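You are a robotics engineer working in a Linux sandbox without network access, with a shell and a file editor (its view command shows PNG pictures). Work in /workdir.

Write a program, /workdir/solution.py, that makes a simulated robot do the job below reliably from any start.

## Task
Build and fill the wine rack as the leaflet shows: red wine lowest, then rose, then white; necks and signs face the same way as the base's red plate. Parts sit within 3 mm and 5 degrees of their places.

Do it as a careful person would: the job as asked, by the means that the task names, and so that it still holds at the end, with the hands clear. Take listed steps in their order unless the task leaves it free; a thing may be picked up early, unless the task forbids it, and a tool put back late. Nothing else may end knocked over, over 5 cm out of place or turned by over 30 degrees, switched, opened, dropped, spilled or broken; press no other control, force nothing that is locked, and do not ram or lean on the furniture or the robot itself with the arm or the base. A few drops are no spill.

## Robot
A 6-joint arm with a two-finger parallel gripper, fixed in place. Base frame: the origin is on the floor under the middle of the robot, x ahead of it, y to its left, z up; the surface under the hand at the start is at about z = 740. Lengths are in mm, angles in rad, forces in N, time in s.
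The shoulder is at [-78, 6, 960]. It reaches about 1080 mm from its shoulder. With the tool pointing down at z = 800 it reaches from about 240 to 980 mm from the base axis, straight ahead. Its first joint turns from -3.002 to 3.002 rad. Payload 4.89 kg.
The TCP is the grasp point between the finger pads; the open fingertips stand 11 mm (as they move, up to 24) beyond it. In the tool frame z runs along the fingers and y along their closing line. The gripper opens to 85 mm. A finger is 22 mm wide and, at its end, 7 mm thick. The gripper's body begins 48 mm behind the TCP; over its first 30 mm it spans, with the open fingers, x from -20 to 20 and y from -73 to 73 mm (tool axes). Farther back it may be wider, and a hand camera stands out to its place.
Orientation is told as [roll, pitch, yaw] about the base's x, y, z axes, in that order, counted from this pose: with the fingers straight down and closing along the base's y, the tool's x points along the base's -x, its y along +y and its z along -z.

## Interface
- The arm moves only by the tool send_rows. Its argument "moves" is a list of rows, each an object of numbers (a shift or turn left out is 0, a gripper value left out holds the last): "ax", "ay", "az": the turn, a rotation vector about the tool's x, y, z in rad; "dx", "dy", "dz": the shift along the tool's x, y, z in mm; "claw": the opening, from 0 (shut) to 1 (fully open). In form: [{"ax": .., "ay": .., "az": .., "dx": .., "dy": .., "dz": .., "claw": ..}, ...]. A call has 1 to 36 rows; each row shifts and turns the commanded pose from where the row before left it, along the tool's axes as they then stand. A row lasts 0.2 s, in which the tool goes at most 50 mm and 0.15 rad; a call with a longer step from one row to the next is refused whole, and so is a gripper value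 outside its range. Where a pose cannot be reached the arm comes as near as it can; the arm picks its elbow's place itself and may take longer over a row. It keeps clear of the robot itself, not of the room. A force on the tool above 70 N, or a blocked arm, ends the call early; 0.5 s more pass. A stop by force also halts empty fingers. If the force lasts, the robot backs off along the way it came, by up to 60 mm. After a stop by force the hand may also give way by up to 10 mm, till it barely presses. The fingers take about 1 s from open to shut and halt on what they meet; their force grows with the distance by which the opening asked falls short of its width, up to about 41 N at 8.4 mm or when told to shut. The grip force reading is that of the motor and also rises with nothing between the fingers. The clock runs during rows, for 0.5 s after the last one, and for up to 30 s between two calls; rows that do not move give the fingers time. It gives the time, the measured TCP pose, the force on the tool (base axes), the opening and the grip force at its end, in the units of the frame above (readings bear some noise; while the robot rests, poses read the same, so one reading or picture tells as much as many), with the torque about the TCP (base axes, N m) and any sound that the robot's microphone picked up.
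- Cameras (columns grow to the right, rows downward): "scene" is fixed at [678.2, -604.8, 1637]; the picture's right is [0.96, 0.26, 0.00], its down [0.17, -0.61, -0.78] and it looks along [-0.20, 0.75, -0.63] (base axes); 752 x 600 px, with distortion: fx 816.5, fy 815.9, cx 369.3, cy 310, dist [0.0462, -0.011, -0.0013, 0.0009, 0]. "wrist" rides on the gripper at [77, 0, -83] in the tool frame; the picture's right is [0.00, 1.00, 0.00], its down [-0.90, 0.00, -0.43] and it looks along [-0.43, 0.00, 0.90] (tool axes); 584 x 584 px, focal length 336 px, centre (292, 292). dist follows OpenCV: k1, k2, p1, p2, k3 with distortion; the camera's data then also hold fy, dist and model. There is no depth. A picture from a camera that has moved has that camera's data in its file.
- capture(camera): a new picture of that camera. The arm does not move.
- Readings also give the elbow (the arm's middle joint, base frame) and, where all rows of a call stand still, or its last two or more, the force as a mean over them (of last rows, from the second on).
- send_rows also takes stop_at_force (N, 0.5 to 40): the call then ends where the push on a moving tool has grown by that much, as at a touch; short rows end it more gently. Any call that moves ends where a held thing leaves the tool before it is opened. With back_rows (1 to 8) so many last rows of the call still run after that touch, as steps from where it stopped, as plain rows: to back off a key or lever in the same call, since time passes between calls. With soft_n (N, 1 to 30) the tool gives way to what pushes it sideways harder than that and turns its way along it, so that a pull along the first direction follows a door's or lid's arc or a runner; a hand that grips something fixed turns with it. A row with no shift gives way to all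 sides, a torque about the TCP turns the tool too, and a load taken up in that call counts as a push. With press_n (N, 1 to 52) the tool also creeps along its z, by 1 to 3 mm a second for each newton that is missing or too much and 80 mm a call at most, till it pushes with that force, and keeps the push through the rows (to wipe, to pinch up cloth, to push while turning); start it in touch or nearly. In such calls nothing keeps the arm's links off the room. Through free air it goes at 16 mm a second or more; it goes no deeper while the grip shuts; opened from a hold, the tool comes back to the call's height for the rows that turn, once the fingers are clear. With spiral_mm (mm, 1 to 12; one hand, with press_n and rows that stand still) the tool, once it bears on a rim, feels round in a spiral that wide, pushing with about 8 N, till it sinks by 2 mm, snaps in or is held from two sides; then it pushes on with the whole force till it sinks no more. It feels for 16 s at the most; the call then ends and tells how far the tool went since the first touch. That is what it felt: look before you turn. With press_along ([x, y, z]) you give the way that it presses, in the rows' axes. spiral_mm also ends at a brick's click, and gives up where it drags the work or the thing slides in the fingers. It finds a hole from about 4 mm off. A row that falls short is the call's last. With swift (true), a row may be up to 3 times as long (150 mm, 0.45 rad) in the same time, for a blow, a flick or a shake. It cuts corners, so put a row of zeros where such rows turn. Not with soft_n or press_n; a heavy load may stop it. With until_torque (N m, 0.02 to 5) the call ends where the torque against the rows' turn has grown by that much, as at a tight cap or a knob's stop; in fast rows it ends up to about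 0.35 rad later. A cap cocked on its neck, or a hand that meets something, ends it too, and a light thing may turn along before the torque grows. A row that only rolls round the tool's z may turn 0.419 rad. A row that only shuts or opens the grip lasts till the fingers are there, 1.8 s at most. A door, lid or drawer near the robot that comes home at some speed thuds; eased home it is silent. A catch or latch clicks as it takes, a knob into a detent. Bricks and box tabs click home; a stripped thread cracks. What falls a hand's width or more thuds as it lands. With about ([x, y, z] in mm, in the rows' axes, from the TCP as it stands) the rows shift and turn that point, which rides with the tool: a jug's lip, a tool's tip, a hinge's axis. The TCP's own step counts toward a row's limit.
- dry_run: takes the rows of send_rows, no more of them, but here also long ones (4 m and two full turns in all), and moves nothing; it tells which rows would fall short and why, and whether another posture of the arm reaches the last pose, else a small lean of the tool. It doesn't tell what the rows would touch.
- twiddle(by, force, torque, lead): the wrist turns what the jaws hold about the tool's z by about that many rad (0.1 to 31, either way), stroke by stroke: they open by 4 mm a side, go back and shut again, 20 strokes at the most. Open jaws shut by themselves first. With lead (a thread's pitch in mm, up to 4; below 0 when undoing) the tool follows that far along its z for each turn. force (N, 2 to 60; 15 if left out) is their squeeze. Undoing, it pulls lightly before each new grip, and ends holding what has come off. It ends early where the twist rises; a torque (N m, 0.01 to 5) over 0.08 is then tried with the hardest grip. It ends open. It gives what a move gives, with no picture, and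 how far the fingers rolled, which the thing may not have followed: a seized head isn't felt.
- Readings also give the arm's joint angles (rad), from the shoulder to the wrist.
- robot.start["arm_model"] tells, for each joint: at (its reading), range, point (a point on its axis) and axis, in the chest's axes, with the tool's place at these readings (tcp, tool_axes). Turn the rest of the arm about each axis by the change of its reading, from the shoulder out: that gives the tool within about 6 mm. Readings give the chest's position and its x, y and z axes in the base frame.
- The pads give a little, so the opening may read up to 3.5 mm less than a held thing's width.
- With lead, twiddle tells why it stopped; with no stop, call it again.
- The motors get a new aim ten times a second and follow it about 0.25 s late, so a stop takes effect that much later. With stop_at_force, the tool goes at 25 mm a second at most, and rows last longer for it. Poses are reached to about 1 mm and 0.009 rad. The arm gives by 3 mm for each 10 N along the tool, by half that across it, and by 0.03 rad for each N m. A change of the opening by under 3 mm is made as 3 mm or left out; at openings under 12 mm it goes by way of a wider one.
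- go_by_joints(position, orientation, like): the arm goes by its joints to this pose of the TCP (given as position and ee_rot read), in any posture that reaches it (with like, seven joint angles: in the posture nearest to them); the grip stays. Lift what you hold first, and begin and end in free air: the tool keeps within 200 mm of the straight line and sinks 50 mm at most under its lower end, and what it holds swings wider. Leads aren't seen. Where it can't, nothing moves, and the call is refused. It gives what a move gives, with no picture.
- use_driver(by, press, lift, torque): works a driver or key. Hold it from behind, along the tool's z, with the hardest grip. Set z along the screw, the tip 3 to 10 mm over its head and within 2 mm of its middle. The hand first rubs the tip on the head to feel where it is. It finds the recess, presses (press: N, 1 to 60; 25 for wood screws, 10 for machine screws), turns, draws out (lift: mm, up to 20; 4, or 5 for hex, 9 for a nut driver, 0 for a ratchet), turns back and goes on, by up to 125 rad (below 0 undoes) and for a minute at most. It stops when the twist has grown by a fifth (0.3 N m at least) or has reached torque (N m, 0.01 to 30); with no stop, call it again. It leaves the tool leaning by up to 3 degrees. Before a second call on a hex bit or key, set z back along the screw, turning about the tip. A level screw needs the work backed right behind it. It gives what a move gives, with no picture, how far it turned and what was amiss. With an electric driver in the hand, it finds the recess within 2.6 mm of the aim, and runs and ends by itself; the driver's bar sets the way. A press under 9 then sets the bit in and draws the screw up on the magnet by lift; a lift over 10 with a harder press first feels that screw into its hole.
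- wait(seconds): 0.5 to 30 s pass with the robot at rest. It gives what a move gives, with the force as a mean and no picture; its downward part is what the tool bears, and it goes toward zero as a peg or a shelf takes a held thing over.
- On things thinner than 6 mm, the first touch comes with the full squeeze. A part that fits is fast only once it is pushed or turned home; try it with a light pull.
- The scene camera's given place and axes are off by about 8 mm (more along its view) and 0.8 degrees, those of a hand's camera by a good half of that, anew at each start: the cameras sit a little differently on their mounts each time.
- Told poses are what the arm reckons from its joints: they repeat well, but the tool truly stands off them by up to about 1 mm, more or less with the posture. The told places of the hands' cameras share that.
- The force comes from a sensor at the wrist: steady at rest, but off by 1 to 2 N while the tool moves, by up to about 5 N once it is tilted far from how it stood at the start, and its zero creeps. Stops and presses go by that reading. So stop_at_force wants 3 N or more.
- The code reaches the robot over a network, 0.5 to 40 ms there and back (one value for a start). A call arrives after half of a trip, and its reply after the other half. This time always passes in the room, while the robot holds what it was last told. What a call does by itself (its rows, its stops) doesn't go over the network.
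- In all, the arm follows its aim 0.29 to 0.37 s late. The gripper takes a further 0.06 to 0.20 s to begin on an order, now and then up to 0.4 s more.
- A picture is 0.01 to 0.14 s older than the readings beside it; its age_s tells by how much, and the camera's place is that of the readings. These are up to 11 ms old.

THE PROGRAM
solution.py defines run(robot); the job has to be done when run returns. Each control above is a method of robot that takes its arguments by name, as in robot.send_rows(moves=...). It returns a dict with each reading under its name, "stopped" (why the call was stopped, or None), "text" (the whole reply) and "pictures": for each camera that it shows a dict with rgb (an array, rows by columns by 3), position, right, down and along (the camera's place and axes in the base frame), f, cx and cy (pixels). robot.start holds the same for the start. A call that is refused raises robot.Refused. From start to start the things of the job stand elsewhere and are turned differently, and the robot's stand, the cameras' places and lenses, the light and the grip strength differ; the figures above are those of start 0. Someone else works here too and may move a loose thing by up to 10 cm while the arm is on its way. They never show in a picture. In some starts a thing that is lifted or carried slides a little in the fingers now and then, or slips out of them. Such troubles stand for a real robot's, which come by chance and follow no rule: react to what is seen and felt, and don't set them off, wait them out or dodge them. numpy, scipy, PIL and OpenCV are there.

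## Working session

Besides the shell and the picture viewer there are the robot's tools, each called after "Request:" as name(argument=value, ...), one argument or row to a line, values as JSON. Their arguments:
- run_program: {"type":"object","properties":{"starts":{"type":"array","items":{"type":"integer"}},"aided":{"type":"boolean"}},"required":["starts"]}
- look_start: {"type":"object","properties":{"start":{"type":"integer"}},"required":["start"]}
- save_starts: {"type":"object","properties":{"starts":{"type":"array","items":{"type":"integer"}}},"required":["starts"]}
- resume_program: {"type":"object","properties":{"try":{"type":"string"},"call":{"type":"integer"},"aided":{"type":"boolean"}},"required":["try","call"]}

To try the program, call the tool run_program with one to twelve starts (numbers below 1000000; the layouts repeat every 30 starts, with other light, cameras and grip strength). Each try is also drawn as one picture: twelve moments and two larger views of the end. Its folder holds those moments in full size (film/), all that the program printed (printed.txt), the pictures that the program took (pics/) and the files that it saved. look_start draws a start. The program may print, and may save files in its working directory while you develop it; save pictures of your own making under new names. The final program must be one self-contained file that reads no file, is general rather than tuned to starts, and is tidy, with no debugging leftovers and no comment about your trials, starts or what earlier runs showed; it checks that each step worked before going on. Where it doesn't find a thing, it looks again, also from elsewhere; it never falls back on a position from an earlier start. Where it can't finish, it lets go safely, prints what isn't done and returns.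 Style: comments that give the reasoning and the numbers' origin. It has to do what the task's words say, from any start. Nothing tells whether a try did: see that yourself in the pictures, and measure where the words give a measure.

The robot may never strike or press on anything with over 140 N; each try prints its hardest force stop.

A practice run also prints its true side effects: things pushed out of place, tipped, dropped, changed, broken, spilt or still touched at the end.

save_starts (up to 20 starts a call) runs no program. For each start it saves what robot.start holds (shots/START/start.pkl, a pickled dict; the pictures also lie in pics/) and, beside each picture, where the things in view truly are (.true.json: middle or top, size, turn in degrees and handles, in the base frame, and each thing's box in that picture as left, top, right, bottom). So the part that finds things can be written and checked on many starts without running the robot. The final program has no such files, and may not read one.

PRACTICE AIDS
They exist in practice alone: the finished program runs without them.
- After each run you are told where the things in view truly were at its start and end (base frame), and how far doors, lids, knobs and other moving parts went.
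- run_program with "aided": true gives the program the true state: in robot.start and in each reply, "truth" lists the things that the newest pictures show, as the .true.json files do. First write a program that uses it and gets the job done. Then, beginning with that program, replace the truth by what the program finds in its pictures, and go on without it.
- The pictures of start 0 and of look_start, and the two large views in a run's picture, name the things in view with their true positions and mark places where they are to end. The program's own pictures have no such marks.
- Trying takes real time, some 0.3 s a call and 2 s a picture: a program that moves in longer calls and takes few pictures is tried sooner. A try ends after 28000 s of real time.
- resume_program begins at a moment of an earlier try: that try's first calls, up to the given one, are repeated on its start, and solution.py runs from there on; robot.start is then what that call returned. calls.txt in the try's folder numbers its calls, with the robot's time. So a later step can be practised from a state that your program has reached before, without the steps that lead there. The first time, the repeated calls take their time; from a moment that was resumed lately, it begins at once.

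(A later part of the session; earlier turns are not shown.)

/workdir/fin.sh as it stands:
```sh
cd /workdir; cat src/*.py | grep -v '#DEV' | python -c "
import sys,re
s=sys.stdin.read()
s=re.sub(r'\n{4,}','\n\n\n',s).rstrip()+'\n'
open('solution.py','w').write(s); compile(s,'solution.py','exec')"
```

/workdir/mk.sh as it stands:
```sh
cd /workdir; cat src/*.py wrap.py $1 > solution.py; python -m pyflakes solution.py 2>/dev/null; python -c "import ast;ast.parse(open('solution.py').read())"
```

```bash
cd /workdir; cat src/20_parts.py src/30_view.py; cat dev.py; ls *.py
```

```text
# ---------------------------------------------------------------- the parts

# Sizes were measured in rectified side views. A part's origin is the middle of
# its underside; x runs along it, y through its thickness and z up.
THICK = 16.0
NOTCH_HALF, NOTCH_DEEP, CHAMFER = 8.6, 6.0, 2.0
BOARD_X, RAIL_Y, CRADLE_X = 92.0, 55.0, 40.0  # where boards, rails and bottles lie in the rack
BOTTLE_R, CAP_R, BOTTLE_LENGTH, CAP_FROM = 26.0, 14.0, 188.0, 146.4
BOTTLE_SIDE = np.array([(0, 22), (1.2, 24.6), (5, BOTTLE_R), (105, BOTTLE_R), (114, 24.8), (120, 22.3), (131, 14.6),
                        (137, 13.6), (CAP_FROM - 0.1, 13), (CAP_FROM, 13.7), (153, CAP_R), (186.5, CAP_R),
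                        (187.5, 12.4)])  # height and radius
WINE_RIM = (9.4, 24.0)  # where the wine seems to end: a stronger edge than the foot, and easily taken for it


def notch(x, mouth, floor):
    """Outline of a chamfered notch, from left to right."""
    lead = mouth + np.sign(floor - mouth) * CHAMFER
    half = [(NOTCH_HALF + CHAMFER, mouth), (NOTCH_HALF + 1e-3, lead), (NOTCH_HALF, floor)]
    return [(x - d, z) for d, z in half] + [(x + d, z) for d, z in half[::-1]]


def cradle(radius, floor, mouth):
    """Outline of a round cradle, from left to right."""
    angles = np.linspace(-1, 1, 7) * np.arccos(1 - (mouth - floor) / radius)
    return list(zip(CRADLE_X + radius * np.sin(angles), floor + radius * (1 - np.cos(angles))))


def mirrored(half):
    return np.array([(-x, z) for x, z in half[::-1]] + half, float)


class Prism:
    """A slab cut to an upper and a lower outline (each given for x > 0)."""

    def __init__(self, upper, lower, thick=THICK, pose=np.eye(4)):
        self.upper, self.lower, self.pose = mirrored(upper), mirrored(lower), pose
        self.low = np.array([self.lower[0, 0], -thick / 2, self.lower[:, 1].min()])
        self.high = np.array([self.lower[-1, 0], thick / 2, self.upper[:, 1].max()])
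        ring = np.vstack([self.lower, self.upper[::-1]])
        ring = np.c_[ring[:, 0], np.zeros(len(ring)), ring[:, 1]]
        after = np.roll(ring, -1, 0)
        outward = unit(np.cross(EY, after - ring))
        edges = []  # each as two ends and the normals of its two faces
        for a, b, face, before in zip(ring, after, outward, np.roll(outward, 1, 0)):
            side = EY * thick / 2
            edges += [(a + side, b + side, face, EY), (a - side, b - side, face, -EY)]
            if face @ before < 0.8:  # a flatter crease does not show
                edges.append((a - side, a + side, face, before))
        self.edges = np.array(edges) @ pose[:3, :3].T
        self.edges[:, :2] += pose[:3, 3]

    def hides(self, eye, points, grown):
        """Which of the points lie behind this slab (all in the part's axes)."""
        into = inverse(self.pose)
        eye, way = apply(into, eye), apply(into, points) - apply(into, eye)
        way[np.abs(way) < 1e-9] = 1e-9
        cuts = np.array([(self.low - grown - eye) / way, (self.high + grown - eye) / way])
        enter, leave = np.maximum(cuts.min(0).max(1), 0), np.minimum(cuts.max(0).min(1), 1)
        hidden = enter < leave
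        steps = enter[hidden, None] + (leave - enter)[hidden, None] * np.linspace(0, 1, 16)
        x = eye[0] + steps * way[hidden, :1]
        z = eye[2] + steps * way[hidden, 2:]
        under = np.minimum(np.interp(x - grown, *self.upper.T), np.interp(x + grown, *self.upper.T))
        over = np.maximum(np.interp(x - grown, *self.lower.T), np.interp(x + grown, *self.lower.T))
        hidden[hidden] = ((z < under + grown) & (z > over - grown)).any(1)
        return hidden


def bar(half, height, notch_x, top):
    return [Prism(top + [(half, height)], notch(notch_x, 0, NOTCH_DEEP) + [(half, 0)])]


PLATE = 18.0  # the base's plate, without its two cleats
LEAN = np.radians(30.8)
PRISMS = {
    "oak rail": bar(118, 36, BOARD_X, cradle(27.0, 22, 36) + notch(BOARD_X, 36, 30)),
    "dark rail": bar(118, 44, BOARD_X, cradle(14.6, 34, 44) + notch(BOARD_X, 44, 30)),
    "side board": bar(81, 66, RAIL_Y, notch(RAIL_Y, 66, 60)),
    "red sign": bar(118, 34, BOARD_X, []),
    "black sign": bar(118, 72, BOARD_X, []),
    "base": [Prism([(125, PLATE)], [(125, 0)], 180)] + [
        Prism(notch(RAIL_Y, 36, 30) + [(81, 36)], [(81, PLATE)], pose=level_frame(x, 0, 0, np.pi / 2))
        for x in (-BOARD_X, BOARD_X)],
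    # The leaflet's face leans back from its lower edge, which is 6 mm over the table; it faces its -y.
    "leaflet": [Prism([(212, 300)], [(212, 0)], 0.1, frame(6 * EZ, turn(-EX * LEAN)))],
}
WINES = ("red wine", "rose wine", "white wine")


class Thing:
    """A part of the job, with the pose in which it was last seen."""

    def __init__(self, kind, pose):
        self.kind, self.pose = kind, pose
        self.is_bottle = kind in WINES
        self.faced = True  # whether the model's front is known to be the thing's
        self.level = True  # whether it rests squarely on the table, on whichever side
        self.moves = 0  # how often it was picked up
        self.misfits = 0  # how often it was found to sit badly in the rack
        if self.is_bottle:
            self.low = np.array([-BOTTLE_R, -BOTTLE_R, 0])
            self.high = np.array([BOTTLE_R, BOTTLE_R, BOTTLE_LENGTH])
        elif kind == "leaflet":  # with the foot behind it
            self.low, self.high = np.array([-212.0, 0, 0]), np.array([212.0, 210, 265])
        else:
            self.low, self.high = PRISMS[kind][0].low, PRISMS[kind][0].high.copy()
            self.high[2] = PRISMS[kind][-1].high[2]

    @property
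    def middle(self):
        return apply(self.pose, (self.low + self.high) / 2)

    @property
    def upright(self):
        return self.pose[2, 2] > 0.7

    def corners(self):
        return apply(self.pose, list(itertools.product(*zip(self.low, self.high))))

    def resting(self, up):
        """Its pose over the origin of a table, with this direction of its own pointing up."""
        axes = turn_onto(up, EZ)
        height = BOTTLE_R if self.is_bottle and abs(up[2]) < 0.5 else np.abs(up) @ (self.high - self.low) / 2
        return frame(height * EZ - axes @ (self.low + self.high) / 2, axes)

    def distance(self, points):
        """How far the points are outside of it (notches and cradles count as filled); below zero inside."""
        p = apply(inverse(self.pose), points)
        if self.is_bottle:
            beyond = [np.stack([norm(p[..., :2]) - np.interp(p[..., 2], *BOTTLE_SIDE.T),
                                np.abs(p[..., 2] - BOTTLE_LENGTH / 2) - BOTTLE_LENGTH / 2], -1)]
        elif self.kind == "leaflet":
            beyond = [np.maximum(self.low - p, p - self.high)]
            beyond[0][..., 1] = np.maximum(p[..., 1] - self.high[1], p @ [0, -np.cos(LEAN), np.sin(LEAN)] - 3)
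        else:
            local = [(prism, apply(inverse(prism.pose), p)) for prism in PRISMS[self.kind]]
            beyond = [np.maximum(prism.low - q, q - prism.high) for prism, q in local]
        return np.min([norm(np.maximum(out, 0)) + np.minimum(out.max(-1), 0) for out in beyond], 0)

    def hides(self, eye, points, grown):
        """Which points the thing, grown by so much, hides from the eye."""
        way = unit(points - eye)
        along = way @ (self.middle - eye)
        near = norm(self.middle - eye - way * along[:, None]) < norm(self.high - self.low) / 2 + 5
        hidden = np.zeros(len(points), bool)
        if not near.any():
            return hidden
        if self.is_bottle:
            reach = np.minimum(along[near, None] + np.linspace(-100, 100, 41), norm(points[near] - eye)[:, None])
            hidden[near] = (self.distance(eye + way[near, None] * reach[..., None]) < grown).any(1)
        else:
            into = inverse(self.pose)
            for prism in PRISMS[self.kind]:
                hidden[near] |= prism.hides(apply(into, eye), apply(into, points[near]), grown)
        return hidden

    def outline(self, eye, pitch):
        """Points on the edges that face the eye, `pitch` rad apart, and their directions."""
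        eye = apply(inverse(self.pose), eye)
        if self.is_bottle:
            ends = bottle_edges(eye, clear=self.kind != "red wine")
        else:
            edges = np.vstack([prism.edges for prism in PRISMS[self.kind]])
            facing = np.einsum("ijk,ik->ij", edges[:, 2:], eye - edges[:, 0]) > 0
            ends = edges[facing.any(1), :2]
        span = ends[:, 1] - ends[:, 0]
        length = np.cumsum(norm(unit(ends[:, 1] - eye) - unit(ends[:, 0] - eye)) / pitch)
        count = np.diff(np.round(length), prepend=0).astype(int)
        edge = np.repeat(np.arange(len(ends)), count)
        share = (np.arange(len(edge)) - (np.cumsum(count) - count)[edge] + 0.5) / count[edge]
        points = ends[edge, 0] + span[edge] * share[:, None]
        return apply(self.pose, points), unit(span[edge]) @ self.pose[:3, :3].T


def bottle_edges(eye, clear):
    """The bottle's contour, the cap's lower rim and, in clear glass, the wine's, as short lines in its axes.

    Each cone of the profile turns away from the eye at some angle round the
    axis; the contour runs along it there, and along the rims from cone to cone.
    """
    toward, far = np.arctan2(eye[1], eye[0]), max(np.hypot(eye[0], eye[1]), 1e-3)
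    z, radius = BOTTLE_SIDE.T
    cosine = (radius[:-1] + np.diff(radius) / np.diff(z) * (eye[2] - z[:-1])) / far
    angle = np.arccos(np.clip(np.r_[eye[2] - z[0], cosine * 1e-6, z[-1] - eye[2]] * 1e6, -1, 1))
    lines = [((k, angle[k + 1]), (k + 1, angle[k + 1])) for k in np.flatnonzero(np.abs(cosine) < 1)]
    for k in range(len(z)):
        if z[k] == CAP_FROM or not 125 < z[k] < 150:  # the neck is hollow, so its rims make no contour
            first, last = (0, np.pi) if z[k] == CAP_FROM else angle[k:k + 2]
            arc = np.linspace(first, last, int(abs(last - first) / 0.3) + 2)
            lines += [((k, a), (k, b)) for a, b in zip(arc, arc[1:])]
    lines = np.array(lines)
    index, angle = np.tile(lines[..., 0].astype(int), (2, 1)), toward + np.vstack([lines[..., 1], -lines[..., 1]])
    z, radius = z[index], radius[index]
    if clear and abs(eye[2] - WINE_RIM[0]) < 1.3 * (far - BOTTLE_R):  # seen more steeply, the glass displaces it
        arc = toward + np.linspace(-0.9, 0.9, 7)
        angle = np.vstack([angle, np.c_[arc[:-1], arc[1:]]])
        z, radius = [np.vstack([rows, np.full((6, 2), value)]) for rows, value in zip((z, radius), WINE_RIM)]
    return np.dstack([radius * np.cos(angle), radius * np.sin(angle), z])


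# ---------------------------------------------------------------- the hand and its camera

# The camera's pose in the tool frame, as the pictures' data give it.
MOUNT = frame((77.95, -0.7, -82.77), np.array([(0, 1, 0), (-0.9027, 0, -0.4303), (-0.4303, 0, 0.9027)]).T)
MOUNT[:3, :3] = turn(turn_of(MOUNT[:3, :3]))
MOUNT_SPREAD = np.array([4.0] * 3 + [0.007] * 3)  # the task: a good half of 8 mm and 0.8 degrees
MAX_OPENING = 85.0


def fingertip(opening):
    """How far the tips stand beyond the TCP: they swing on links 57.5 mm long."""
    return np.sqrt(57.5 ** 2 - (opening / 2 - 5.5) ** 2) - 33.0


def hand_boxes(opening):
    """The gripper as boxes (low and high corner in the tool frame), from side views of it."""
    tip, w = fingertip(opening), opening / 2
    finger = [((-11, w, tip - 20), (11, w + 8, tip)),  # the pad
              ((-11, w, tip - 38), (11, w + 12, tip - 20)),
              ((-14, w + 1, tip - 50), (14, w + 22, tip - 38)),  # the knuckle
              ((-14, w + 14, tip - 62), (14, w + 33, tip - 43))]
    for share in np.linspace(0, 1, 5):  # the inner and the outer link, each as a chain of boxes
        y, z = (1 - share) * (w + 8) + share * 14, (1 - share) * (tip - 46) - share * 66
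        finger.append(((-20, y - 7, z - 7), (20, y + 7, z + 6)))
        y, z = (1 - share) * (w + 25) + share * (w / 2 + 44), (1 - share) * (tip - 55) - share * 88
        finger.append(((-14, y - 9, z - 7), (14, y + 8, z + 7)))
    other = [((a[0], -b[1], a[2]), (b[0], -a[1], b[2])) for a, b in finger]
    body = [((-20, -24, -60), (20, 24, -48)), ((-20, -42, -100), (20, 42, -60)),  # the palm
            ((-58, -17, -130), (-28, 17, -80))]  # a box opposite the camera
    return np.array(finger + other + body, float)


class View:
    """A picture of the hand camera, with what is needed to measure in it."""

    def __init__(self, picture, opening, lens):
        self.lens = lens
        self.rgb = np.ascontiguousarray(picture["rgb"], np.uint8)
        self.smooth = cv2.GaussianBlur(self.rgb.astype(np.float32), (0, 0), 0.8)
        self.f, self.centre = picture["f"], np.array([picture["cx"], picture["cy"]]) - 0.5
        axes = np.array([picture["right"], picture["down"], picture["along"]]).T
        self.told = frame(picture["position"], turn(turn_of(axes)))
        self.tool = self.told @ inverse(MOUNT)
        self.sway = np.eye(4)  # this one posture's share of the arm's error
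        self.opening = opening
        self.mask_hand()

    @property
    def pose(self):
        return self.told @ self.lens.offset @ self.sway

    @property
    def eye(self):
        return self.pose[:3, 3]

    def mask_hand(self):
        """Marks the pixels that the gripper leaves free."""
        self.free = np.pad(np.ones(np.subtract(self.smooth.shape[:2], 4), np.uint8), 2)
        pad = self.lens.doubt
        for low, high in hand_boxes(self.opening):
            self.mask(apply(self.tool, list(itertools.product(*zip(low - pad, high + pad)))))

    def over_palm(self):
        """The picture with all of it free down to the palm: a held bottle lies before the fingers."""
        view = copy.copy(self)
        view.free = np.pad(np.ones(np.subtract(self.free.shape, 4), np.uint8), 2)
        view.free[int(self.pixels(apply(self.tool, (20, 0, -52)))[1]):] = 0
        return view

    def mask(self, points):
        """Takes the convex body with these corners out of the free pixels."""
        local = apply(inverse(self.pose), points)
        pixels = local[:, :2] / np.maximum(local[:, 2:], 5) * self.f + self.centre
        cv2.fillConvexPoly(self.free, cv2.convexHull(pixels.round().astype(np.int32)), 0)

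    def pixels(self, points):
        local = apply(inverse(self.pose), points)
        ahead = local[..., 2:] > 10
        return np.where(ahead, local[..., :2] / np.maximum(local[..., 2:], 10) * self.f + self.centre, -1e4)

    def rays(self, pixels):
        flat = (np.asarray(pixels, float) - self.centre) / self.f
        return np.concatenate([flat, np.ones(flat.shape[:-1] + (1,))], -1) @ self.pose[:3, :3].T

    def on_plane(self, pixels, z):
        rays = self.rays(pixels)
        return self.eye + rays * ((z - self.eye[2]) / np.minimum(rays[..., 2], -1e-3))[..., None]

    def sample(self, image, pixels):
        """The image's values at these pixels; 0 outside of it."""
        if not pixels.size:
            return np.zeros(pixels.shape[:-1] + image.shape[2:], image.dtype)
        grid = pixels.reshape(len(pixels), -1, 2).astype(np.float32)
        return cv2.remap(image, grid, None, cv2.INTER_LINEAR).reshape(pixels.shape[:-1] + image.shape[2:])

    def sees(self, points, blockers=(), grown=1.5):
        """Which points lie in the picture, behind neither the hand nor these things."""
        seen = self.sample(self.free, self.pixels(points)) > 0
        for thing in blockers:
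            if seen.any():
                seen[seen] = ~thing.hides(self.eye, points[seen], grown)
        return seen


class Lens:
    """What is known about how the camera truly sits on its mount."""

    def __init__(self):
        self.offset = np.eye(4)
        self.doubt = 9.0  # mm by which the hand may show beside its expected place


def twist_frame(twist):
    return frame(twist[:3], turn(twist[3:]))


def calibrate_by_features(lens, views):
    """First estimate of the mount: rays to the same feature must meet.

    The pictures are taken with the hand turned to different sides, which sets
    the mount's error apart from the features' unknown places.
    """
    sift = cv2.SIFT_create(contrastThreshold=0.015)
    found = [sift.detectAndCompute(cv2.cvtColor(v.rgb, cv2.COLOR_RGB2GRAY), v.free)
             for v in views]
    pairs = []
    for i, j in itertools.combinations(range(len(views)), 2):
        if norm(views[i].eye - views[j].eye) > 400 or min(len(found[i][0]), len(found[j][0])) < 2:
            continue
        for best, second in cv2.BFMatcher().knnMatch(found[i][1], found[j][1], k=2):
            if best.distance < 0.75 * second.distance:
                pairs.append((i, j, *found[i][0][best.queryIdx].pt, *found[j][0][best.trainIdx].pt))
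    if len(pairs) < 30:
        return
    pairs = np.array(pairs)
    told = np.array([v.told for v in views])
    sights = [(told[pairs[:, k].astype(int)],
               unit(np.c_[(pairs[:, 2 + 2 * k:4 + 2 * k] - views[0].centre) / views[0].f, np.ones(len(pairs))]))
              for k in (0, 1)]

    def misses(twist):
        """By how many pixels each pair of rays misses, and how far away they pass."""
        (a, u), (b, v) = [((p @ twist_frame(twist))[:, :3, 3],
                           np.einsum("nij,nj->ni", (p @ twist_frame(twist))[:, :3, :3], ray)) for p, ray in sights]
        across = np.cross(u, v)
        depth = np.sum(np.cross(b - a, v) * across, 1) / np.maximum(norm(across) ** 2, 1e-9)
        return np.sum((b - a) * unit(across), 1) / np.maximum(depth, 100) * views[0].f, depth

    twist = np.zeros(6)
    for scale in (4.0, 1.5, 0.7):
        miss, depth = misses(twist)
        good = (np.abs(miss) < 5 * scale) & (depth > 200) & (depth < 1600)

        def costs(t):  # a false match counts little more than a poor one; the task's spread holds the rest
            return np.r_[np.arctan(misses(t)[0][good] / scale), 2 * t / MOUNT_SPREAD]

        twist = least_squares(costs, twist, x_scale=MOUNT_SPREAD).x
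    lens.offset = twist_frame(twist)


import pickle,glob,time,sys
exec(''.join(open(f).read() for f in sorted(glob.glob('/workdir/src/*.py'))))
np.set_printoptions(precision=3,suppress=True,linewidth=200,legacy="1.25")
from tr import truth
NAMES={'rack base':'base','dark neck rail':'dark rail','oak bottle rail':'oak rail','pale side board':'side board','red wine quarter bottle':'red wine','rose wine quarter bottle':'rose wine','white wine quarter bottle':'white wine','price sign':'red sign'}
def true_things(s):
    return [Thing(NAMES[t['name']],level_frame(*t['centre'][:2],740,np.radians(t['yaw']))) for t in truth(s%30)]
def survey_views(d):
    lens=Lens(); return lens,[View(c,r['gripper_width'],lens) for c,r in pickle.load(open(d+'/shots.pkl','rb'))]
def draw(v,things,scale=2,others=None,mask=True,gain=1.3):
    im=cv2.resize(np.clip(v.rgb[:,:,::-1]*gain,0,255).astype('u1'),None,fx=scale,fy=scale,interpolation=cv2.INTER_CUBIC)
    for t in things:
        P,D=t.outline(v.eye,3/v.f)
        if not len(P): continue
        ok=v.sees(P,[o for o in (others or things) if o is not t],0)&~t.hides(v.eye,P+unit(v.eye-P)*1.5,-.3)
        for p in (v.pixels(P[ok])+.5)*scale-.5: cv2.circle(im,(int(p[0]*16),int(p[1]*16)),10,(255,255,0),-1,cv2.LINE_AA,4)
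    if mask:
        cs,_=cv2.findContours(cv2.resize(v.free,None,fx=scale,fy=scale,interpolation=cv2.INTER_NEAREST),cv2.RETR_LIST,cv2.CHAIN_APPROX_NONE); cv2.drawContours(im,cs,-1,(0,0,255),1)
    return im
def grid(ims,n,name='v/a.png'):
    ims=ims+[ims[0]*0]*(-len(ims)%n)
    cv2.imwrite(name,np.vstack([np.hstack(ims[i:i+n]) for i in range(0,len(ims),n)]))
def records(d):
    f=open(d+'/rec.pkl','rb'); out={}
    while True:
        try: r=pickle.load(f)
        except EOFError: return out
        out[r['n']]=r
def restore(r):
    """things, load thing, view for a capture record"""
    st=r['state']; lens=Lens(); lens.offset,lens.doubt=st['lens']
    p=dict(r['picture']); p['rgb']=cv2.imdecode(p['rgb'],1); v=View(p,r['opening'],lens)
    things=[Thing(k,P) for k,P,b,f in st['things']]
    held=st['load'] and Thing(st['load'][0],v.tool@st['load'][1])
    return things,held,v
def show(d,ns,n=3,scale=1,**k):
    R=records(d); ims=[]
    for i in ns:
        things,held,v=restore(R[i]); im=draw(v,things+([held] if held else []),scale,**k); cv2.putText(im,str(i),(5,25),0,.8,(255,255,255),2); ims.append(im)
    grid(ims,n)
def survey_of(d,first=True):
    """views of the first survey, table"""
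    R=records(d); caps=[n for n in R if R[n]['name']=='capture']; lens=Lens(); vs=[]
    for n in caps:
        if R[n]['state']['things']: st=R[n]['state']; break
        p=dict(R[n]['picture']); p['rgb']=cv2.imdecode(p['rgb'],1); vs.append(View(p,R[n]['opening'],lens))
    lens.offset,lens.doubt=st['lens']; T=Table(740.,np.array([300.,300.]))
    for v in vs: v.mask_hand(); T.learn(v)
    return T,vs,[Thing(k,P) for k,P,b,f in st['things']]
b0.py
b1.py
b2.py
b3.py
b4.py
b5.py
b6.py
b7.py
c1.py
c2.py
c3.py
c4.py
c5.py
c6.py
c7.py
c8.py
c9.py
cases.py
chk.py
d1.py
d10.py
d11.py
d12.py
d2.py
d3.py
d4.py
d5.py
d6.py
d7.py
d8.py
d9.py
dev.py
e.py
e1.py
e2.py
e3.py
e4.py
e5.py
e6.py
e7.py
ed.py
exp_head.py
fake.py
fin.py
geo.py
h1.py
h2.py
h3.py
h4.py
h5.py
k1.py
k10.py
k11.py
k12.py
k13.py
k2.py
k3.py
k4.py
k5.py
k6.py
k7.py
k8.py
k9.py
kin.py
mc.py
mcv.py
mkres.py
mont.py
p1.py
p2.py
p3.py
p4.py
p5.py
q.py
q2.py
q3.py
q4.py
q5.py
q6.py
q7.py
q8.py
rect.py
sol_025.py
sol_final_a.py
sol_final_b.py
solution.py
st.py
t1.py
t10.py
t2.py
t3.py
t4.py
t5.py
t6.py
t7.py
t8.py
t9.py
tail_stop.py
tr.py
u1.py
unused.py
wrap.py
x1.py
x2.py
x3.py
x5.py
```

```bash
cd /workdir && sh mk.sh && md5sum solution.py
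```

```text
b4f6419e691a0fc38cf6a3b6a71d4cdf  solution.py
```

Request:
run_program(
  starts=[333,319,334],
  aided=false,
)

```text
start 333: the program ran to its end; ended at 2602 s after 1236 calls; force stops 0; side effects: none; picture: runs/033_start333/film.png
truly, at the start (base frame, mm): rack base middle [536.0, 536.0, 758.0], turned 50.0 degrees; dark neck rail middle [248.0, 691.0, 762.0], turned -48.0 degrees; oak bottle rail middle [170.0, 579.0, 758.0], turned -42.0 degrees; red wine quarter bottle middle [430.0, 303.0, 834.0], turned -126.0 degrees; red wine quarter bottle middle [813.0, 282.0, 834.0], turned -34.0 degrees; pale side board middle [625.0, 388.0, 773.0], turned 58.0 degrees; pale side board middle [644.0, 275.0, 773.0], turned 39.0 degrees; dark neck rail middle [300.0, 713.0, 762.0], turned -45.0 degrees; oak bottle rail middle [244.0, 577.0, 758.0], turned -41.0 degrees; rose wine quarter bottle middle [924.0, 465.0, 834.0], turned -117.0 degrees; rose wine quarter bottle middle [725.0, 652.0, 834.0], turned 133.0 degrees; pale side board middle [674.0, 240.0, 773.0], turned 42.0 degrees; pale side board middle [669.0, 165.0, 773.0], turned 48.0 degrees; dark neck rail middle [362.0, 717.0, 762.0], turned -43.0 degrees; oak bottle rail middle [254.0, 629.0, 758.0], turned -45.0 degrees; white wine quarter bottle middle [816.0, 10.0, 834.0], turned 108.0 degrees
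truly, at the end (base frame, mm): rack base middle [536.0, 535.0, 758.0], turned 50.0 degrees; dark neck rail middle [579.0, 501.0, 942.0], turned 50.0 degrees; oak bottle rail middle [494.0, 571.0, 782.0], turned -130.0 degrees; red wine quarter bottle middle [555.0, 572.0, 812.0], turned 50.0 degrees; red wine quarter bottle middle [503.0, 511.0, 812.0], turned -130.0 degrees; pale side board middle [596.0, 606.0, 821.0], turned 140.0 degrees; pale side board middle [596.0, 607.0, 899.0], turned 140.0 degrees; dark neck rail middle [578.0, 501.0, 864.0], turned -130.0 degrees; oak bottle rail middle [494.0, 572.0, 860.0], turned -130.0 degrees; rose wine quarter bottle middle [503.0, 513.0, 890.0], turned -130.0 degrees; rose wine quarter bottle middle [556.0, 573.0, 890.0], turned 49.0 degrees; pale side board middle [477.0, 467.0, 899.0], turned 140.0 degrees; pale side board middle [647.0, 281.0, 773.0], turned -150.0 degrees; dark neck rail middle [578.0, 500.0, 786.0], turned -130.0 degrees; oak bottle rail middle [495.0, 573.0, 938.0], turned -130.0 degrees; white wine quarter bottle middle [560.0, 570.0, 968.0], turned 50.0 degrees
SHORT [ 0.73  0.68  1.44  2.13  1.57 -0.14] [] [9.63 0.01]
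Setback: the arm was stopped: stopped in row 6: the held thing left the tool; the commanded pose is now the measured one.
The side board has slipped out.
Setback: the side board does not go home.
The red wine does not sit well.
Setback: the base is not where it was.
Setback: the side board does not go home.
Setback: the arm was stopped: stopped in row 7: the held thing left the tool; the commanded pose is now the measured one.
The side board has slipped out.
The rose wine does not sit well.
The rose wine does not sit well.
The rose wine does not sit well.
The rose wine does not sit well.
The rose wine does not sit well.
The rose wine does not sit well.
The rose wine does not sit well.
SHORT [0.5  0.88 0.78 1.45 1.07 1.14] [] [9.28 0.01]
The rose wine does not sit well.
Setback: the side board is not in the fingers as it was.
Setback: the side board is not in the fingers as it was.
SHORT [0.41 0.42 1.54 1.72 1.13 1.05] [] [7.47 0.01]
The white wine does not sit well.
The white wine does not sit well.
SHORT [ 0.39  1.05  0.35  0.92  0.85 -2.24] [] [9.74 0.01]
Setback: the arm was stopped: stopped in row 7: the held thing left the tool; the commanded pose is now the measured one.
The side board has slipped out.
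Setback: the arm was stopped: stopped in row 11: the held thing left the tool; the commanded pose is now the measured one.
The side board has slipped out.
The side board does not sit well.
The white wine does not sit well.
Setback: the base is not where it was.
The white wine does not sit well.
The white wine does not sit well.
The side board does not sit well.
The dark rail does not sit well.
The oak rail does not sit well.
The side board does not sit well.
The rose wine does not sit well.
The side board does not sit well.
The rose wine does not sit well.
The oak rail does not sit well.
The dark rail does not sit well.
The side board does not sit well.
The red wine does not sit well.
The side board does not sit well.
The red wine does not sit well.
The oak rail does not sit well.
Setback: the base is not where it was.
The dark rail does not sit well.
Stopped, as the base was not found. Not done: everything.
real s 2142 cpu 610

start 319: the program ran to its end; ended at 1082 s after 512 calls; force stops 0; side effects: none; picture: runs/033_start319/film.png
truly, at the start (base frame, mm): rack base middle [417.0, 445.0, 758.0], turned -45.0 degrees; dark neck rail middle [171.0, 625.0, 762.0], turned -45.0 degrees; oak bottle rail middle [250.0, 373.0, 758.0], turned 150.0 degrees; red wine quarter bottle middle [789.0, 505.0, 834.0], turned 174.0 degrees; red wine quarter bottle middle [913.0, 316.0, 834.0], turned -160.0 degrees; pale side board middle [467.0, 256.0, 773.0], turned 40.0 degrees; pale side board middle [498.0, 223.0, 773.0], turned 41.0 degrees; dark neck rail middle [206.0, 664.0, 762.0], turned -54.0 degrees; oak bottle rail middle [82.0, 597.0, 758.0], turned 140.0 degrees; rose wine quarter bottle middle [668.0, -7.0, 834.0], turned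 74.0 degrees; rose wine quarter bottle middle [609.0, 355.0, 834.0], turned -38.0 degrees; pale side board middle [568.0, 217.0, 773.0], turned 47.0 degrees; pale side board middle [560.0, 127.0, 773.0], turned 47.0 degrees; dark neck rail middle [551.0, 598.0, 762.0], turned 131.0 degrees; oak bottle rail middle [148.0, 593.0, 758.0], turned -45.0 degrees; white wine quarter bottle middle [698.0, 205.0, 834.0], turned 77.0 degrees
truly, at the end (base frame, mm): rack base middle [417.0, 445.0, 758.0], turned -45.0 degrees; dark neck rail middle [379.0, 406.0, 942.0], turned 135.0 degrees; oak bottle rail middle [456.0, 484.0, 782.0], turned 135.0 degrees; red wine quarter bottle middle [395.0, 479.0, 812.0], turned 135.0 degrees; red wine quarter bottle middle [451.0, 422.0, 812.0], turned 135.0 degrees; pale side board middle [353.0, 509.0, 899.0], turned 45.0 degrees; pale side board middle [483.0, 380.0, 899.0], turned 45.0 degrees; dark neck rail middle [380.0, 406.0, 864.0], turned 135.0 degrees; oak bottle rail middle [457.0, 484.0, 860.0], turned -45.0 degrees; rose wine quarter bottle middle [395.0, 478.0, 890.0], turned -45.0 degrees; rose wine quarter bottle middle [453.0, 423.0, 890.0], turned -45.0 degrees; pale side board middle [483.0, 380.0, 821.0], turned 45.0 degrees; pale side board middle [353.0, 510.0, 977.0], turned 46.0 degrees; dark neck rail middle [379.0, 406.0, 786.0], turned -45.0 degrees; oak bottle rail middle [456.0, 484.0, 938.0], turned 135.0 degrees; white wine quarter bottle middle [452.0, 423.0, 968.0], turned -44.0 degrees
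The white wine does not sit well.
SHORT [ 0.49  0.14  1.67  1.85  1.56 -0.3 ] [] [8.78 0.  ]
The rack is built and filled.
real s 852 cpu 90

start 334: the program ran to its end; ended at 1600 s after 667 calls; force stops 0; side effects: none; picture: runs/033_start334/film.png
truly, at the start (base frame, mm): rack base middle [415.0, 598.0, 758.0], turned -37.0 degrees; dark neck rail middle [159.0, 859.0, 762.0], turned -46.0 degrees; oak bottle rail middle [100.0, 728.0, 758.0], turned -44.0 degrees; red wine quarter bottle middle [739.0, 434.0, 834.0], turned -69.0 degrees; red wine quarter bottle middle [842.0, 301.0, 834.0], turned -61.0 degrees; pale side board middle [490.0, 421.0, 773.0], turned 55.0 degrees; pale side board middle [544.0, 394.0, 773.0], turned 50.0 degrees; dark neck rail middle [255.0, 834.0, 762.0], turned -49.0 degrees; oak bottle rail middle [145.0, 740.0, 758.0], turned -49.0 degrees; rose wine quarter bottle middle [388.0, 414.0, 834.0], turned -46.0 degrees; rose wine quarter bottle middle [644.0, 558.0, 834.0], turned -169.0 degrees; pale side board middle [572.0, 354.0, 773.0], turned 50.0 degrees; pale side board middle [605.0, 327.0, 773.0], turned 42.0 degrees; dark neck rail middle [416.0, 890.0, 762.0], turned -41.0 degrees; oak bottle rail middle [176.0, 785.0, 758.0], turned -44.0 degrees; white wine quarter bottle middle [743.0, 635.0, 834.0], turned 119.0 degrees
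truly, at the end (base frame, mm): rack base middle [415.0, 598.0, 758.0], turned -37.0 degrees; dark neck rail middle [381.0, 554.0, 864.0], turned -37.0 degrees; oak bottle rail middle [448.0, 642.0, 782.0], turned 143.0 degrees; red wine quarter bottle middle [452.0, 580.0, 812.0], turned -37.0 degrees; red wine quarter bottle middle [387.0, 628.0, 812.0], turned 143.0 degrees; pale side board middle [488.0, 542.0, 899.0], turned 53.0 degrees; pale side board middle [342.0, 654.0, 899.0], turned 53.0 degrees; dark neck rail middle [381.0, 554.0, 786.0], turned -37.0 degrees; oak bottle rail middle [448.0, 641.0, 860.0], turned 143.0 degrees; rose wine quarter bottle middle [452.0, 580.0, 890.0], turned -36.0 degrees; rose wine quarter bottle middle [388.0, 628.0, 890.0], turned -37.0 degrees; pale side board middle [488.0, 542.0, 977.0], turned -127.0 degrees; pale side board middle [342.0, 653.0, 977.0], turned -127.0 degrees; dark neck rail middle [382.0, 554.0, 942.0], turned 143.0 degrees; oak bottle rail middle [448.0, 641.0, 938.0], turned 143.0 degrees; white wine quarter bottle middle [389.0, 628.0, 968.0], turned -37.0 degrees
SHORT [0.26 1.03 0.49 1.48 1.81 1.73] [] [4.7  0.01]
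The rose wine does not sit well.
Setback: the arm was stopped: stopped in row 6: the held thing left the tool; the commanded pose is now the measured one.
The red sign has slipped out.
SHORT [0.43 1.17 0.54 1.7  1.56 0.43] [] [5.   0.01]
SHORT [0.84 0.63 1.09 1.72 1.56 1.49] [] [5.2  0.01]
Setback: the arm was stopped: stopped in row 4: the held thing left the tool; the commanded pose is now the measured one.
The side board has slipped out.
Setback: the arm was stopped: stopped in row 7: the held thing left the tool; the commanded pose is now the measured one.
The side board has slipped out.
The rack is built and filled.
real s 1190 cpu 237
```

```bash
cd /workdir; ls -la runs/033_start333 | head -20; cp runs/033_start333/log.txt /tmp/l333.txt; grep -vE "^  #" runs/033_start333/log.txt | head -150 | cut -c1-170
```

```text
total 183384
drwxr-xr-x   4 agent agent      4096 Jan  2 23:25 .
drwxr-xr-x 161 agent agent      4096 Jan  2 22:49 ..
-rw-r--r--   1 agent agent     27107 Jan  1  1970 calls.txt
drwxr-xr-x   2 agent agent      4096 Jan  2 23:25 film
-rw-r--r--   1 agent agent   1359114 Jan  1  1970 film.png
-rw-r--r--   1 agent agent     76592 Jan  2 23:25 log.txt
drwxr-xr-x   2 agent agent     36864 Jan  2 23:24 pics
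-rw-r--r--   1 agent agent      2229 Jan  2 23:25 printed.txt
-rw-r--r--   1 agent agent 186116127 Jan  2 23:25 rec.pkl
-rw-r--r--   1 agent agent    134055 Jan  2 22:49 solution.py
   marks red sign None 1.8121366500854492
   marks base 1.3402506113052368 None
   marks black sign None 2.396583080291748
 == 0 oak rail True t 57 cost 2.0 0.0 [0. 0. 1.]
   locate oak rail 1 [  0.65 187.  ] [1.123 0.002]
   locate oak rail 1 [  0.81 455.  ] [0.208 0.001]
   gripped None 15.9 34.2 [ 0.  -0.4  0.2] [0.88  0.009]
   in hand [0.61, 0.76, 0.76] 0.8 [-2.63  0.38  4.27] [-0.    -0.013 -0.001]
   locate base 1 [  0.84 215.  ] [0.689 0.001]
   locate oak rail 1 [ 0.82 97.  ] [0.734 0.001]
   in hand [0.7, 0.57, 0.49] 0.7 [ 0.27 -0.1  -0.27] [0.    0.012 0.   ]
   locate base 1 [  0.77 268.  ] [0.855 0.001]
   off [-1.1  -0.65 -0.4 ] 0.0131
   down [-0.1  -0.15  7.3 ] [0.2 0.4 0.2]
   pushed [0.7  0.95 1.  ] [-1.1 -0.2 18.3]
SHORT [ 0.73  0.68  1.44  2.13  1.57 -0.14] [] [9.63 0.01]
   locate base 1 [  0.84 365.  ] [0.131 0.002]
   anchor [0. 0. 0.] 365
   locate oak rail 1 [  0.84 209.  ] [0.574 0.006]
   seat 0.8
   locate oak rail 1 [  0.86 208.  ] [0.521 0.001]
   sits oak rail True [-0.33  0.4  -0.  ] 0.001
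 == 1 dark rail True t 115 cost 2.0 0.0 [0. 0. 1.]
   locate dark rail 1 [  0.91 197.  ] [0.795 0.002]
   locate dark rail 1 [  0.81 484.  ] [0.649 0.   ]
   gripped None 15.9 34.4 [ 0.3 -0.1  0.3] [1.063 0.006]
   in hand [0.62, 0.8] 0.84 [-2.49  0.32 -1.39] [ 0.    -0.018  0.   ]
   locate base 2 [  0.75 400.  ] [0.327 0.002]
   in hand [0.92] 0.92 [ 0.01 -0.02 -0.09] [ 0.001  0.002 -0.   ]
   locate base 2 [  0.83 329.  ] [0.782 0.004]
   off [-1.66 -1.03 -0.22] 0.0031
   down [0.66 1.53 1.12] [ 0.8  0.4 -0.7]
   locate base 2 [  0.79 561.  ] [0.362 0.001]
   anchor [-0.13  0.01 -0.  ] 365
   locate dark rail 1 [  0.87 221.  ] [0.868 0.004]
   seat 0.6
   locate dark rail 1 [  0.87 222.  ] [0.603 0.001]
   sits dark rail True [-0.59  0.12 -0.  ] 0.001
   locate oak rail 1 [  0.81 197.  ] [0.566 0.002]
   sits oak rail True [-0.44 -0.15 -0.  ] 0.002
 == 2 red wine True t 151 cost 2.82 0.4 [ 0.  1. -0.]
   locate red wine 1 [ 0.69 88.  ] [0.345 0.012]
   locate red sign 1 [ 0.6 64. ] [2.14  0.001]
   locate red wine 1 [  0.61 279.  ] [1.03  0.017]
   gripped None 51.6 34.3 [ 1.5 -1.3 -0.3] [0.336 0.006]
   in hand [139.6, 133.28, 106.12, 134.81, 73.82, 48.55, 134.24] 0.96 [-1.58  0.57 -0.1 ] [ 0.002  0.019 -0.003]
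   locate base 3 [  0.88 101.  ] [0.872 0.   ]
   in hand [138.9, 131.67, 98.14, 122.08, 60.42, 58.33, 131.29] 0.96 [-0.14  0.19 -0.99] [ 0.001 -0.023 -0.001]
   locate base 3 [  0.85 412.  ] [1.015 0.001]
   off [-0.59 -0.41 -1.05] 0.0225
   down [ 0.59 -0.39 -0.75] [ 1.1 -2.6  3.8]
   locate base 3 [  0.77 750.  ] [0.836 0.002]
   anchor [ 0.34  0.01 -0.  ] 364
   locate red wine 1 [  0.73 155.  ] [1.543 0.005]
   sits red wine True [ 0.57  1.16 -0.  ] 0.005
 == 3 red wine True t 194 cost 5.48 1.2 [ 0.  1. -0.]
   locate red wine 1 [ 0.74 88.  ] [0.593 0.006]
   locate red wine 1 [  0.73 282.  ] [0.61  0.031]
   gripped None 51.6 34.5 [-2.8 -0.3 -2. ] [0.602 0.005]
   in hand [130.7, 99.37, 96.14, 70.3, 37.53, 83.03, 119.04] 0.88 [-0.76  0.6  -0.61] [ 0.    -0.024 -0.   ]
   locate base 4 [ 0.79 96.  ] [0.641 0.001]
   locate oak rail 1 [  0.75 146.  ] [1.23  0.004]
   in hand [133.6, 114.29, 86.26, 85.22, 32.87, 85.88, 99.75] 0.93 [-1.05  0.21 -0.04] [ 0.003  0.015 -0.005]
   locate base 4 [  0.7 270. ] [1.141 0.001]
   off [-3.15 -1.05  0.65] 0.0118
   down [ 0.55  0.65 -0.05] [ 1.1 -0.9 -2.6]
   locate base 4 [  0.73 717.  ] [0.786 0.001]
   anchor [ 0.26  0.03 -0.  ] 281
   locate red wine 1 [  0.7 156. ] [1.108 0.002]
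   sits red wine True [0.46 0.91 0.  ] 0.002
   locate red wine 1 [  0.7 141. ] [0.203 0.003]
   sits red wine True [ 0.92  0.99 -0.  ] 0.003
 == 4 side board True t 237 cost 2.26 0.0 [ 0. -0.  1.]
   locate side board 1 [ 0.77 74.  ] [0.814 0.001]
   locate side board 1 [  0.81 273.  ] [0.97  0.002]
   gripped None 15.9 34.7 [-0.5 -0.5  0.6] [0.513 0.006]
Setback: the arm was stopped: stopped in row 6: the held thing left the tool; the commanded pose is now the measured one.
   at 4 [646. 276. 997.] 0.0
The side board has slipped out.
   locate side board 1 [  0.19 541.  ] [3.336 0.009]
   locate side board 1 [  0.05 460.  ] [1.885 0.007]
   locate side board 1 [  0.79 229.  ] [1.002 0.007]
   locate side board 1 [  0.93 413.  ] [0.587 0.   ]
   locate side board 1 [  0.11 511.  ] [5.037 0.03 ]
   hunt side board 6.9 0.96 [655. 254. 756.]
   hunt side board 6.8 0.95 [655. 254. 756.]
   hunt side board 6.7 0.94 [655. 254. 756.]
   hunt side board 6.5 0.96 [655. 254. 756.]
   hunt side board 6.1 0.95 [655. 254. 756.]
   hunt side board 6.1 0.95 [655. 254. 756.]
   found side board [655. 254. 756.] [0.   0.97 0.24] False
   hunt side board 4.6 0.58 [697. 138. 760.]
   hunt side board 4.4 0.85 [700. 212. 758.]
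   hunt side board 4.4 0.85 [700. 212. 758.]
   hunt side board 4.3 0.58 [697. 138. 760.]
   hunt side board 4.1 0.34 [695. 140. 766.]
   hunt side board 4.0 0.25 [699. 130. 754.]
   found side board [700. 212. 758.] [-0.01 -0.95  0.3 ] False
   hunt side board 4.3 0.75 [697. 138. 760.]
   hunt side board 4.0 0.73 [697. 138. 760.]
   hunt side board 4.0 0.76 [697. 138. 760.]
   hunt side board 3.8 0.32 [698. 132. 754.]
   hunt side board 3.8 0.46 [695. 140. 766.]
   hunt side board 3.7 0.15 [702. 128. 761.]
   found side board [697. 138. 760.] [-0.01 -0.93  0.36] False
   hunt side board 2.9 0.19 [719.  97. 772.]
   hunt side board 2.8 0.22 [720.  95. 774.]
   hunt side board 2.8 0.19 [719.  95. 771.]
   hunt side board 2.8 0.17 [716.  95. 777.]
   hunt side board 2.8 0.24 [721.  97. 770.]
   hunt side board 2.8 0.17 [716.  93. 782.]
   locate base 5 [   0.71 4330.  ] [0.454 0.001]
   locate red wine 1 [  0.59 618.  ] [1.34  0.007]
   sits red wine True [ 0.87  1.69 -0.  ] 0.007
   locate red wine 1 [  0.71 727.  ] [0.771 0.004]
   sits red wine True [ 1.01  1.59 -0.  ] 0.004
   locate leaflet 1 [   0.81 1051.  ] [0.332 0.002]
   locate side board 1 [  0.82 496.  ] [0.308 0.002]
   locate side board 1 [  0.85 797.  ] [0.655 0.002]
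   locate white wine 1 [  0.75 346.  ] [0.115 0.004]
   locate rose wine 1 [  0.66 404.  ] [0.057 0.003]
   locate red sign 1 [  0.89 799.  ] [2.231 0.002]
   locate rose wine 1 [  0.65 258.  ] [0.072 0.   ]
   locate oak rail 1 [  0.81 578.  ] [0.635 0.001]
   locate oak rail 1 [  0.8 664. ] [1.595 0.002]
   locate dark rail 1 [  0.82 958.  ] [0.051 0.001]
   locate dark rail 1 [  0.87 799.  ] [0.292 0.   ]
   locate white wine 1 [  0.76 268.  ] [0.283 0.006]
   locate black sign 1 [  0.79 969.  ] [0.329 0.001]
   locate side board 1 [  0.8 596. ] [0.802 0.007]
   locate side board 1 [  0.83 414.  ] [0.854 0.005]
   locate side board 1 [  0.77 355.  ] [0.863 0.015]
   hunt side board 4.2 0.92 [720.  99. 748.]
   hunt side board 4.0 0.47 [720.  99. 761.]
   hunt side board 4.0 0.34 [722.  94. 774.]
   hunt side board 4.0 0.34 [723.  96. 773.]
   hunt side board 3.9 0.46 [720.  99. 762.]
   hunt side board 3.9 0.32 [724.  96. 773.]
   found side board [720.  99. 748.] [ 0. -1.  0.] True
 == 4 side board True t 330 cost 2.28 0.0 [ 0. -0.  1.]
   locate side board 1 [  0.66 134.  ] [0.401 0.004]
   locate side board 1 [  0.84 333.  ] [0.578 0.001]
   gripped None 15.9 34.9 [ 0.4 -0.6  0.2] [0.788 0.01 ]
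   in hand [0.63, 0.85] 0.89 [-2.53  0.22 -3.02] [ 0.    -0.021  0.001]
   locate base 5 [  0.62 447.  ] [0.221 0.001]
   in hand [0.91] 0.91 [-0.03  0.02 -0.2 ] [ 0.    -0.001 -0.   ]
   locate base 5 [  0.68 326.  ] [1.462 0.004]
   off [-0.03 -1.84  0.25] 0.003
   down [-0.57  0.54  9.05] [ 0.1 -0.3  0.8]
   pushed [-0.37  0.54  8.95] [0.2 0.  0.6]
```

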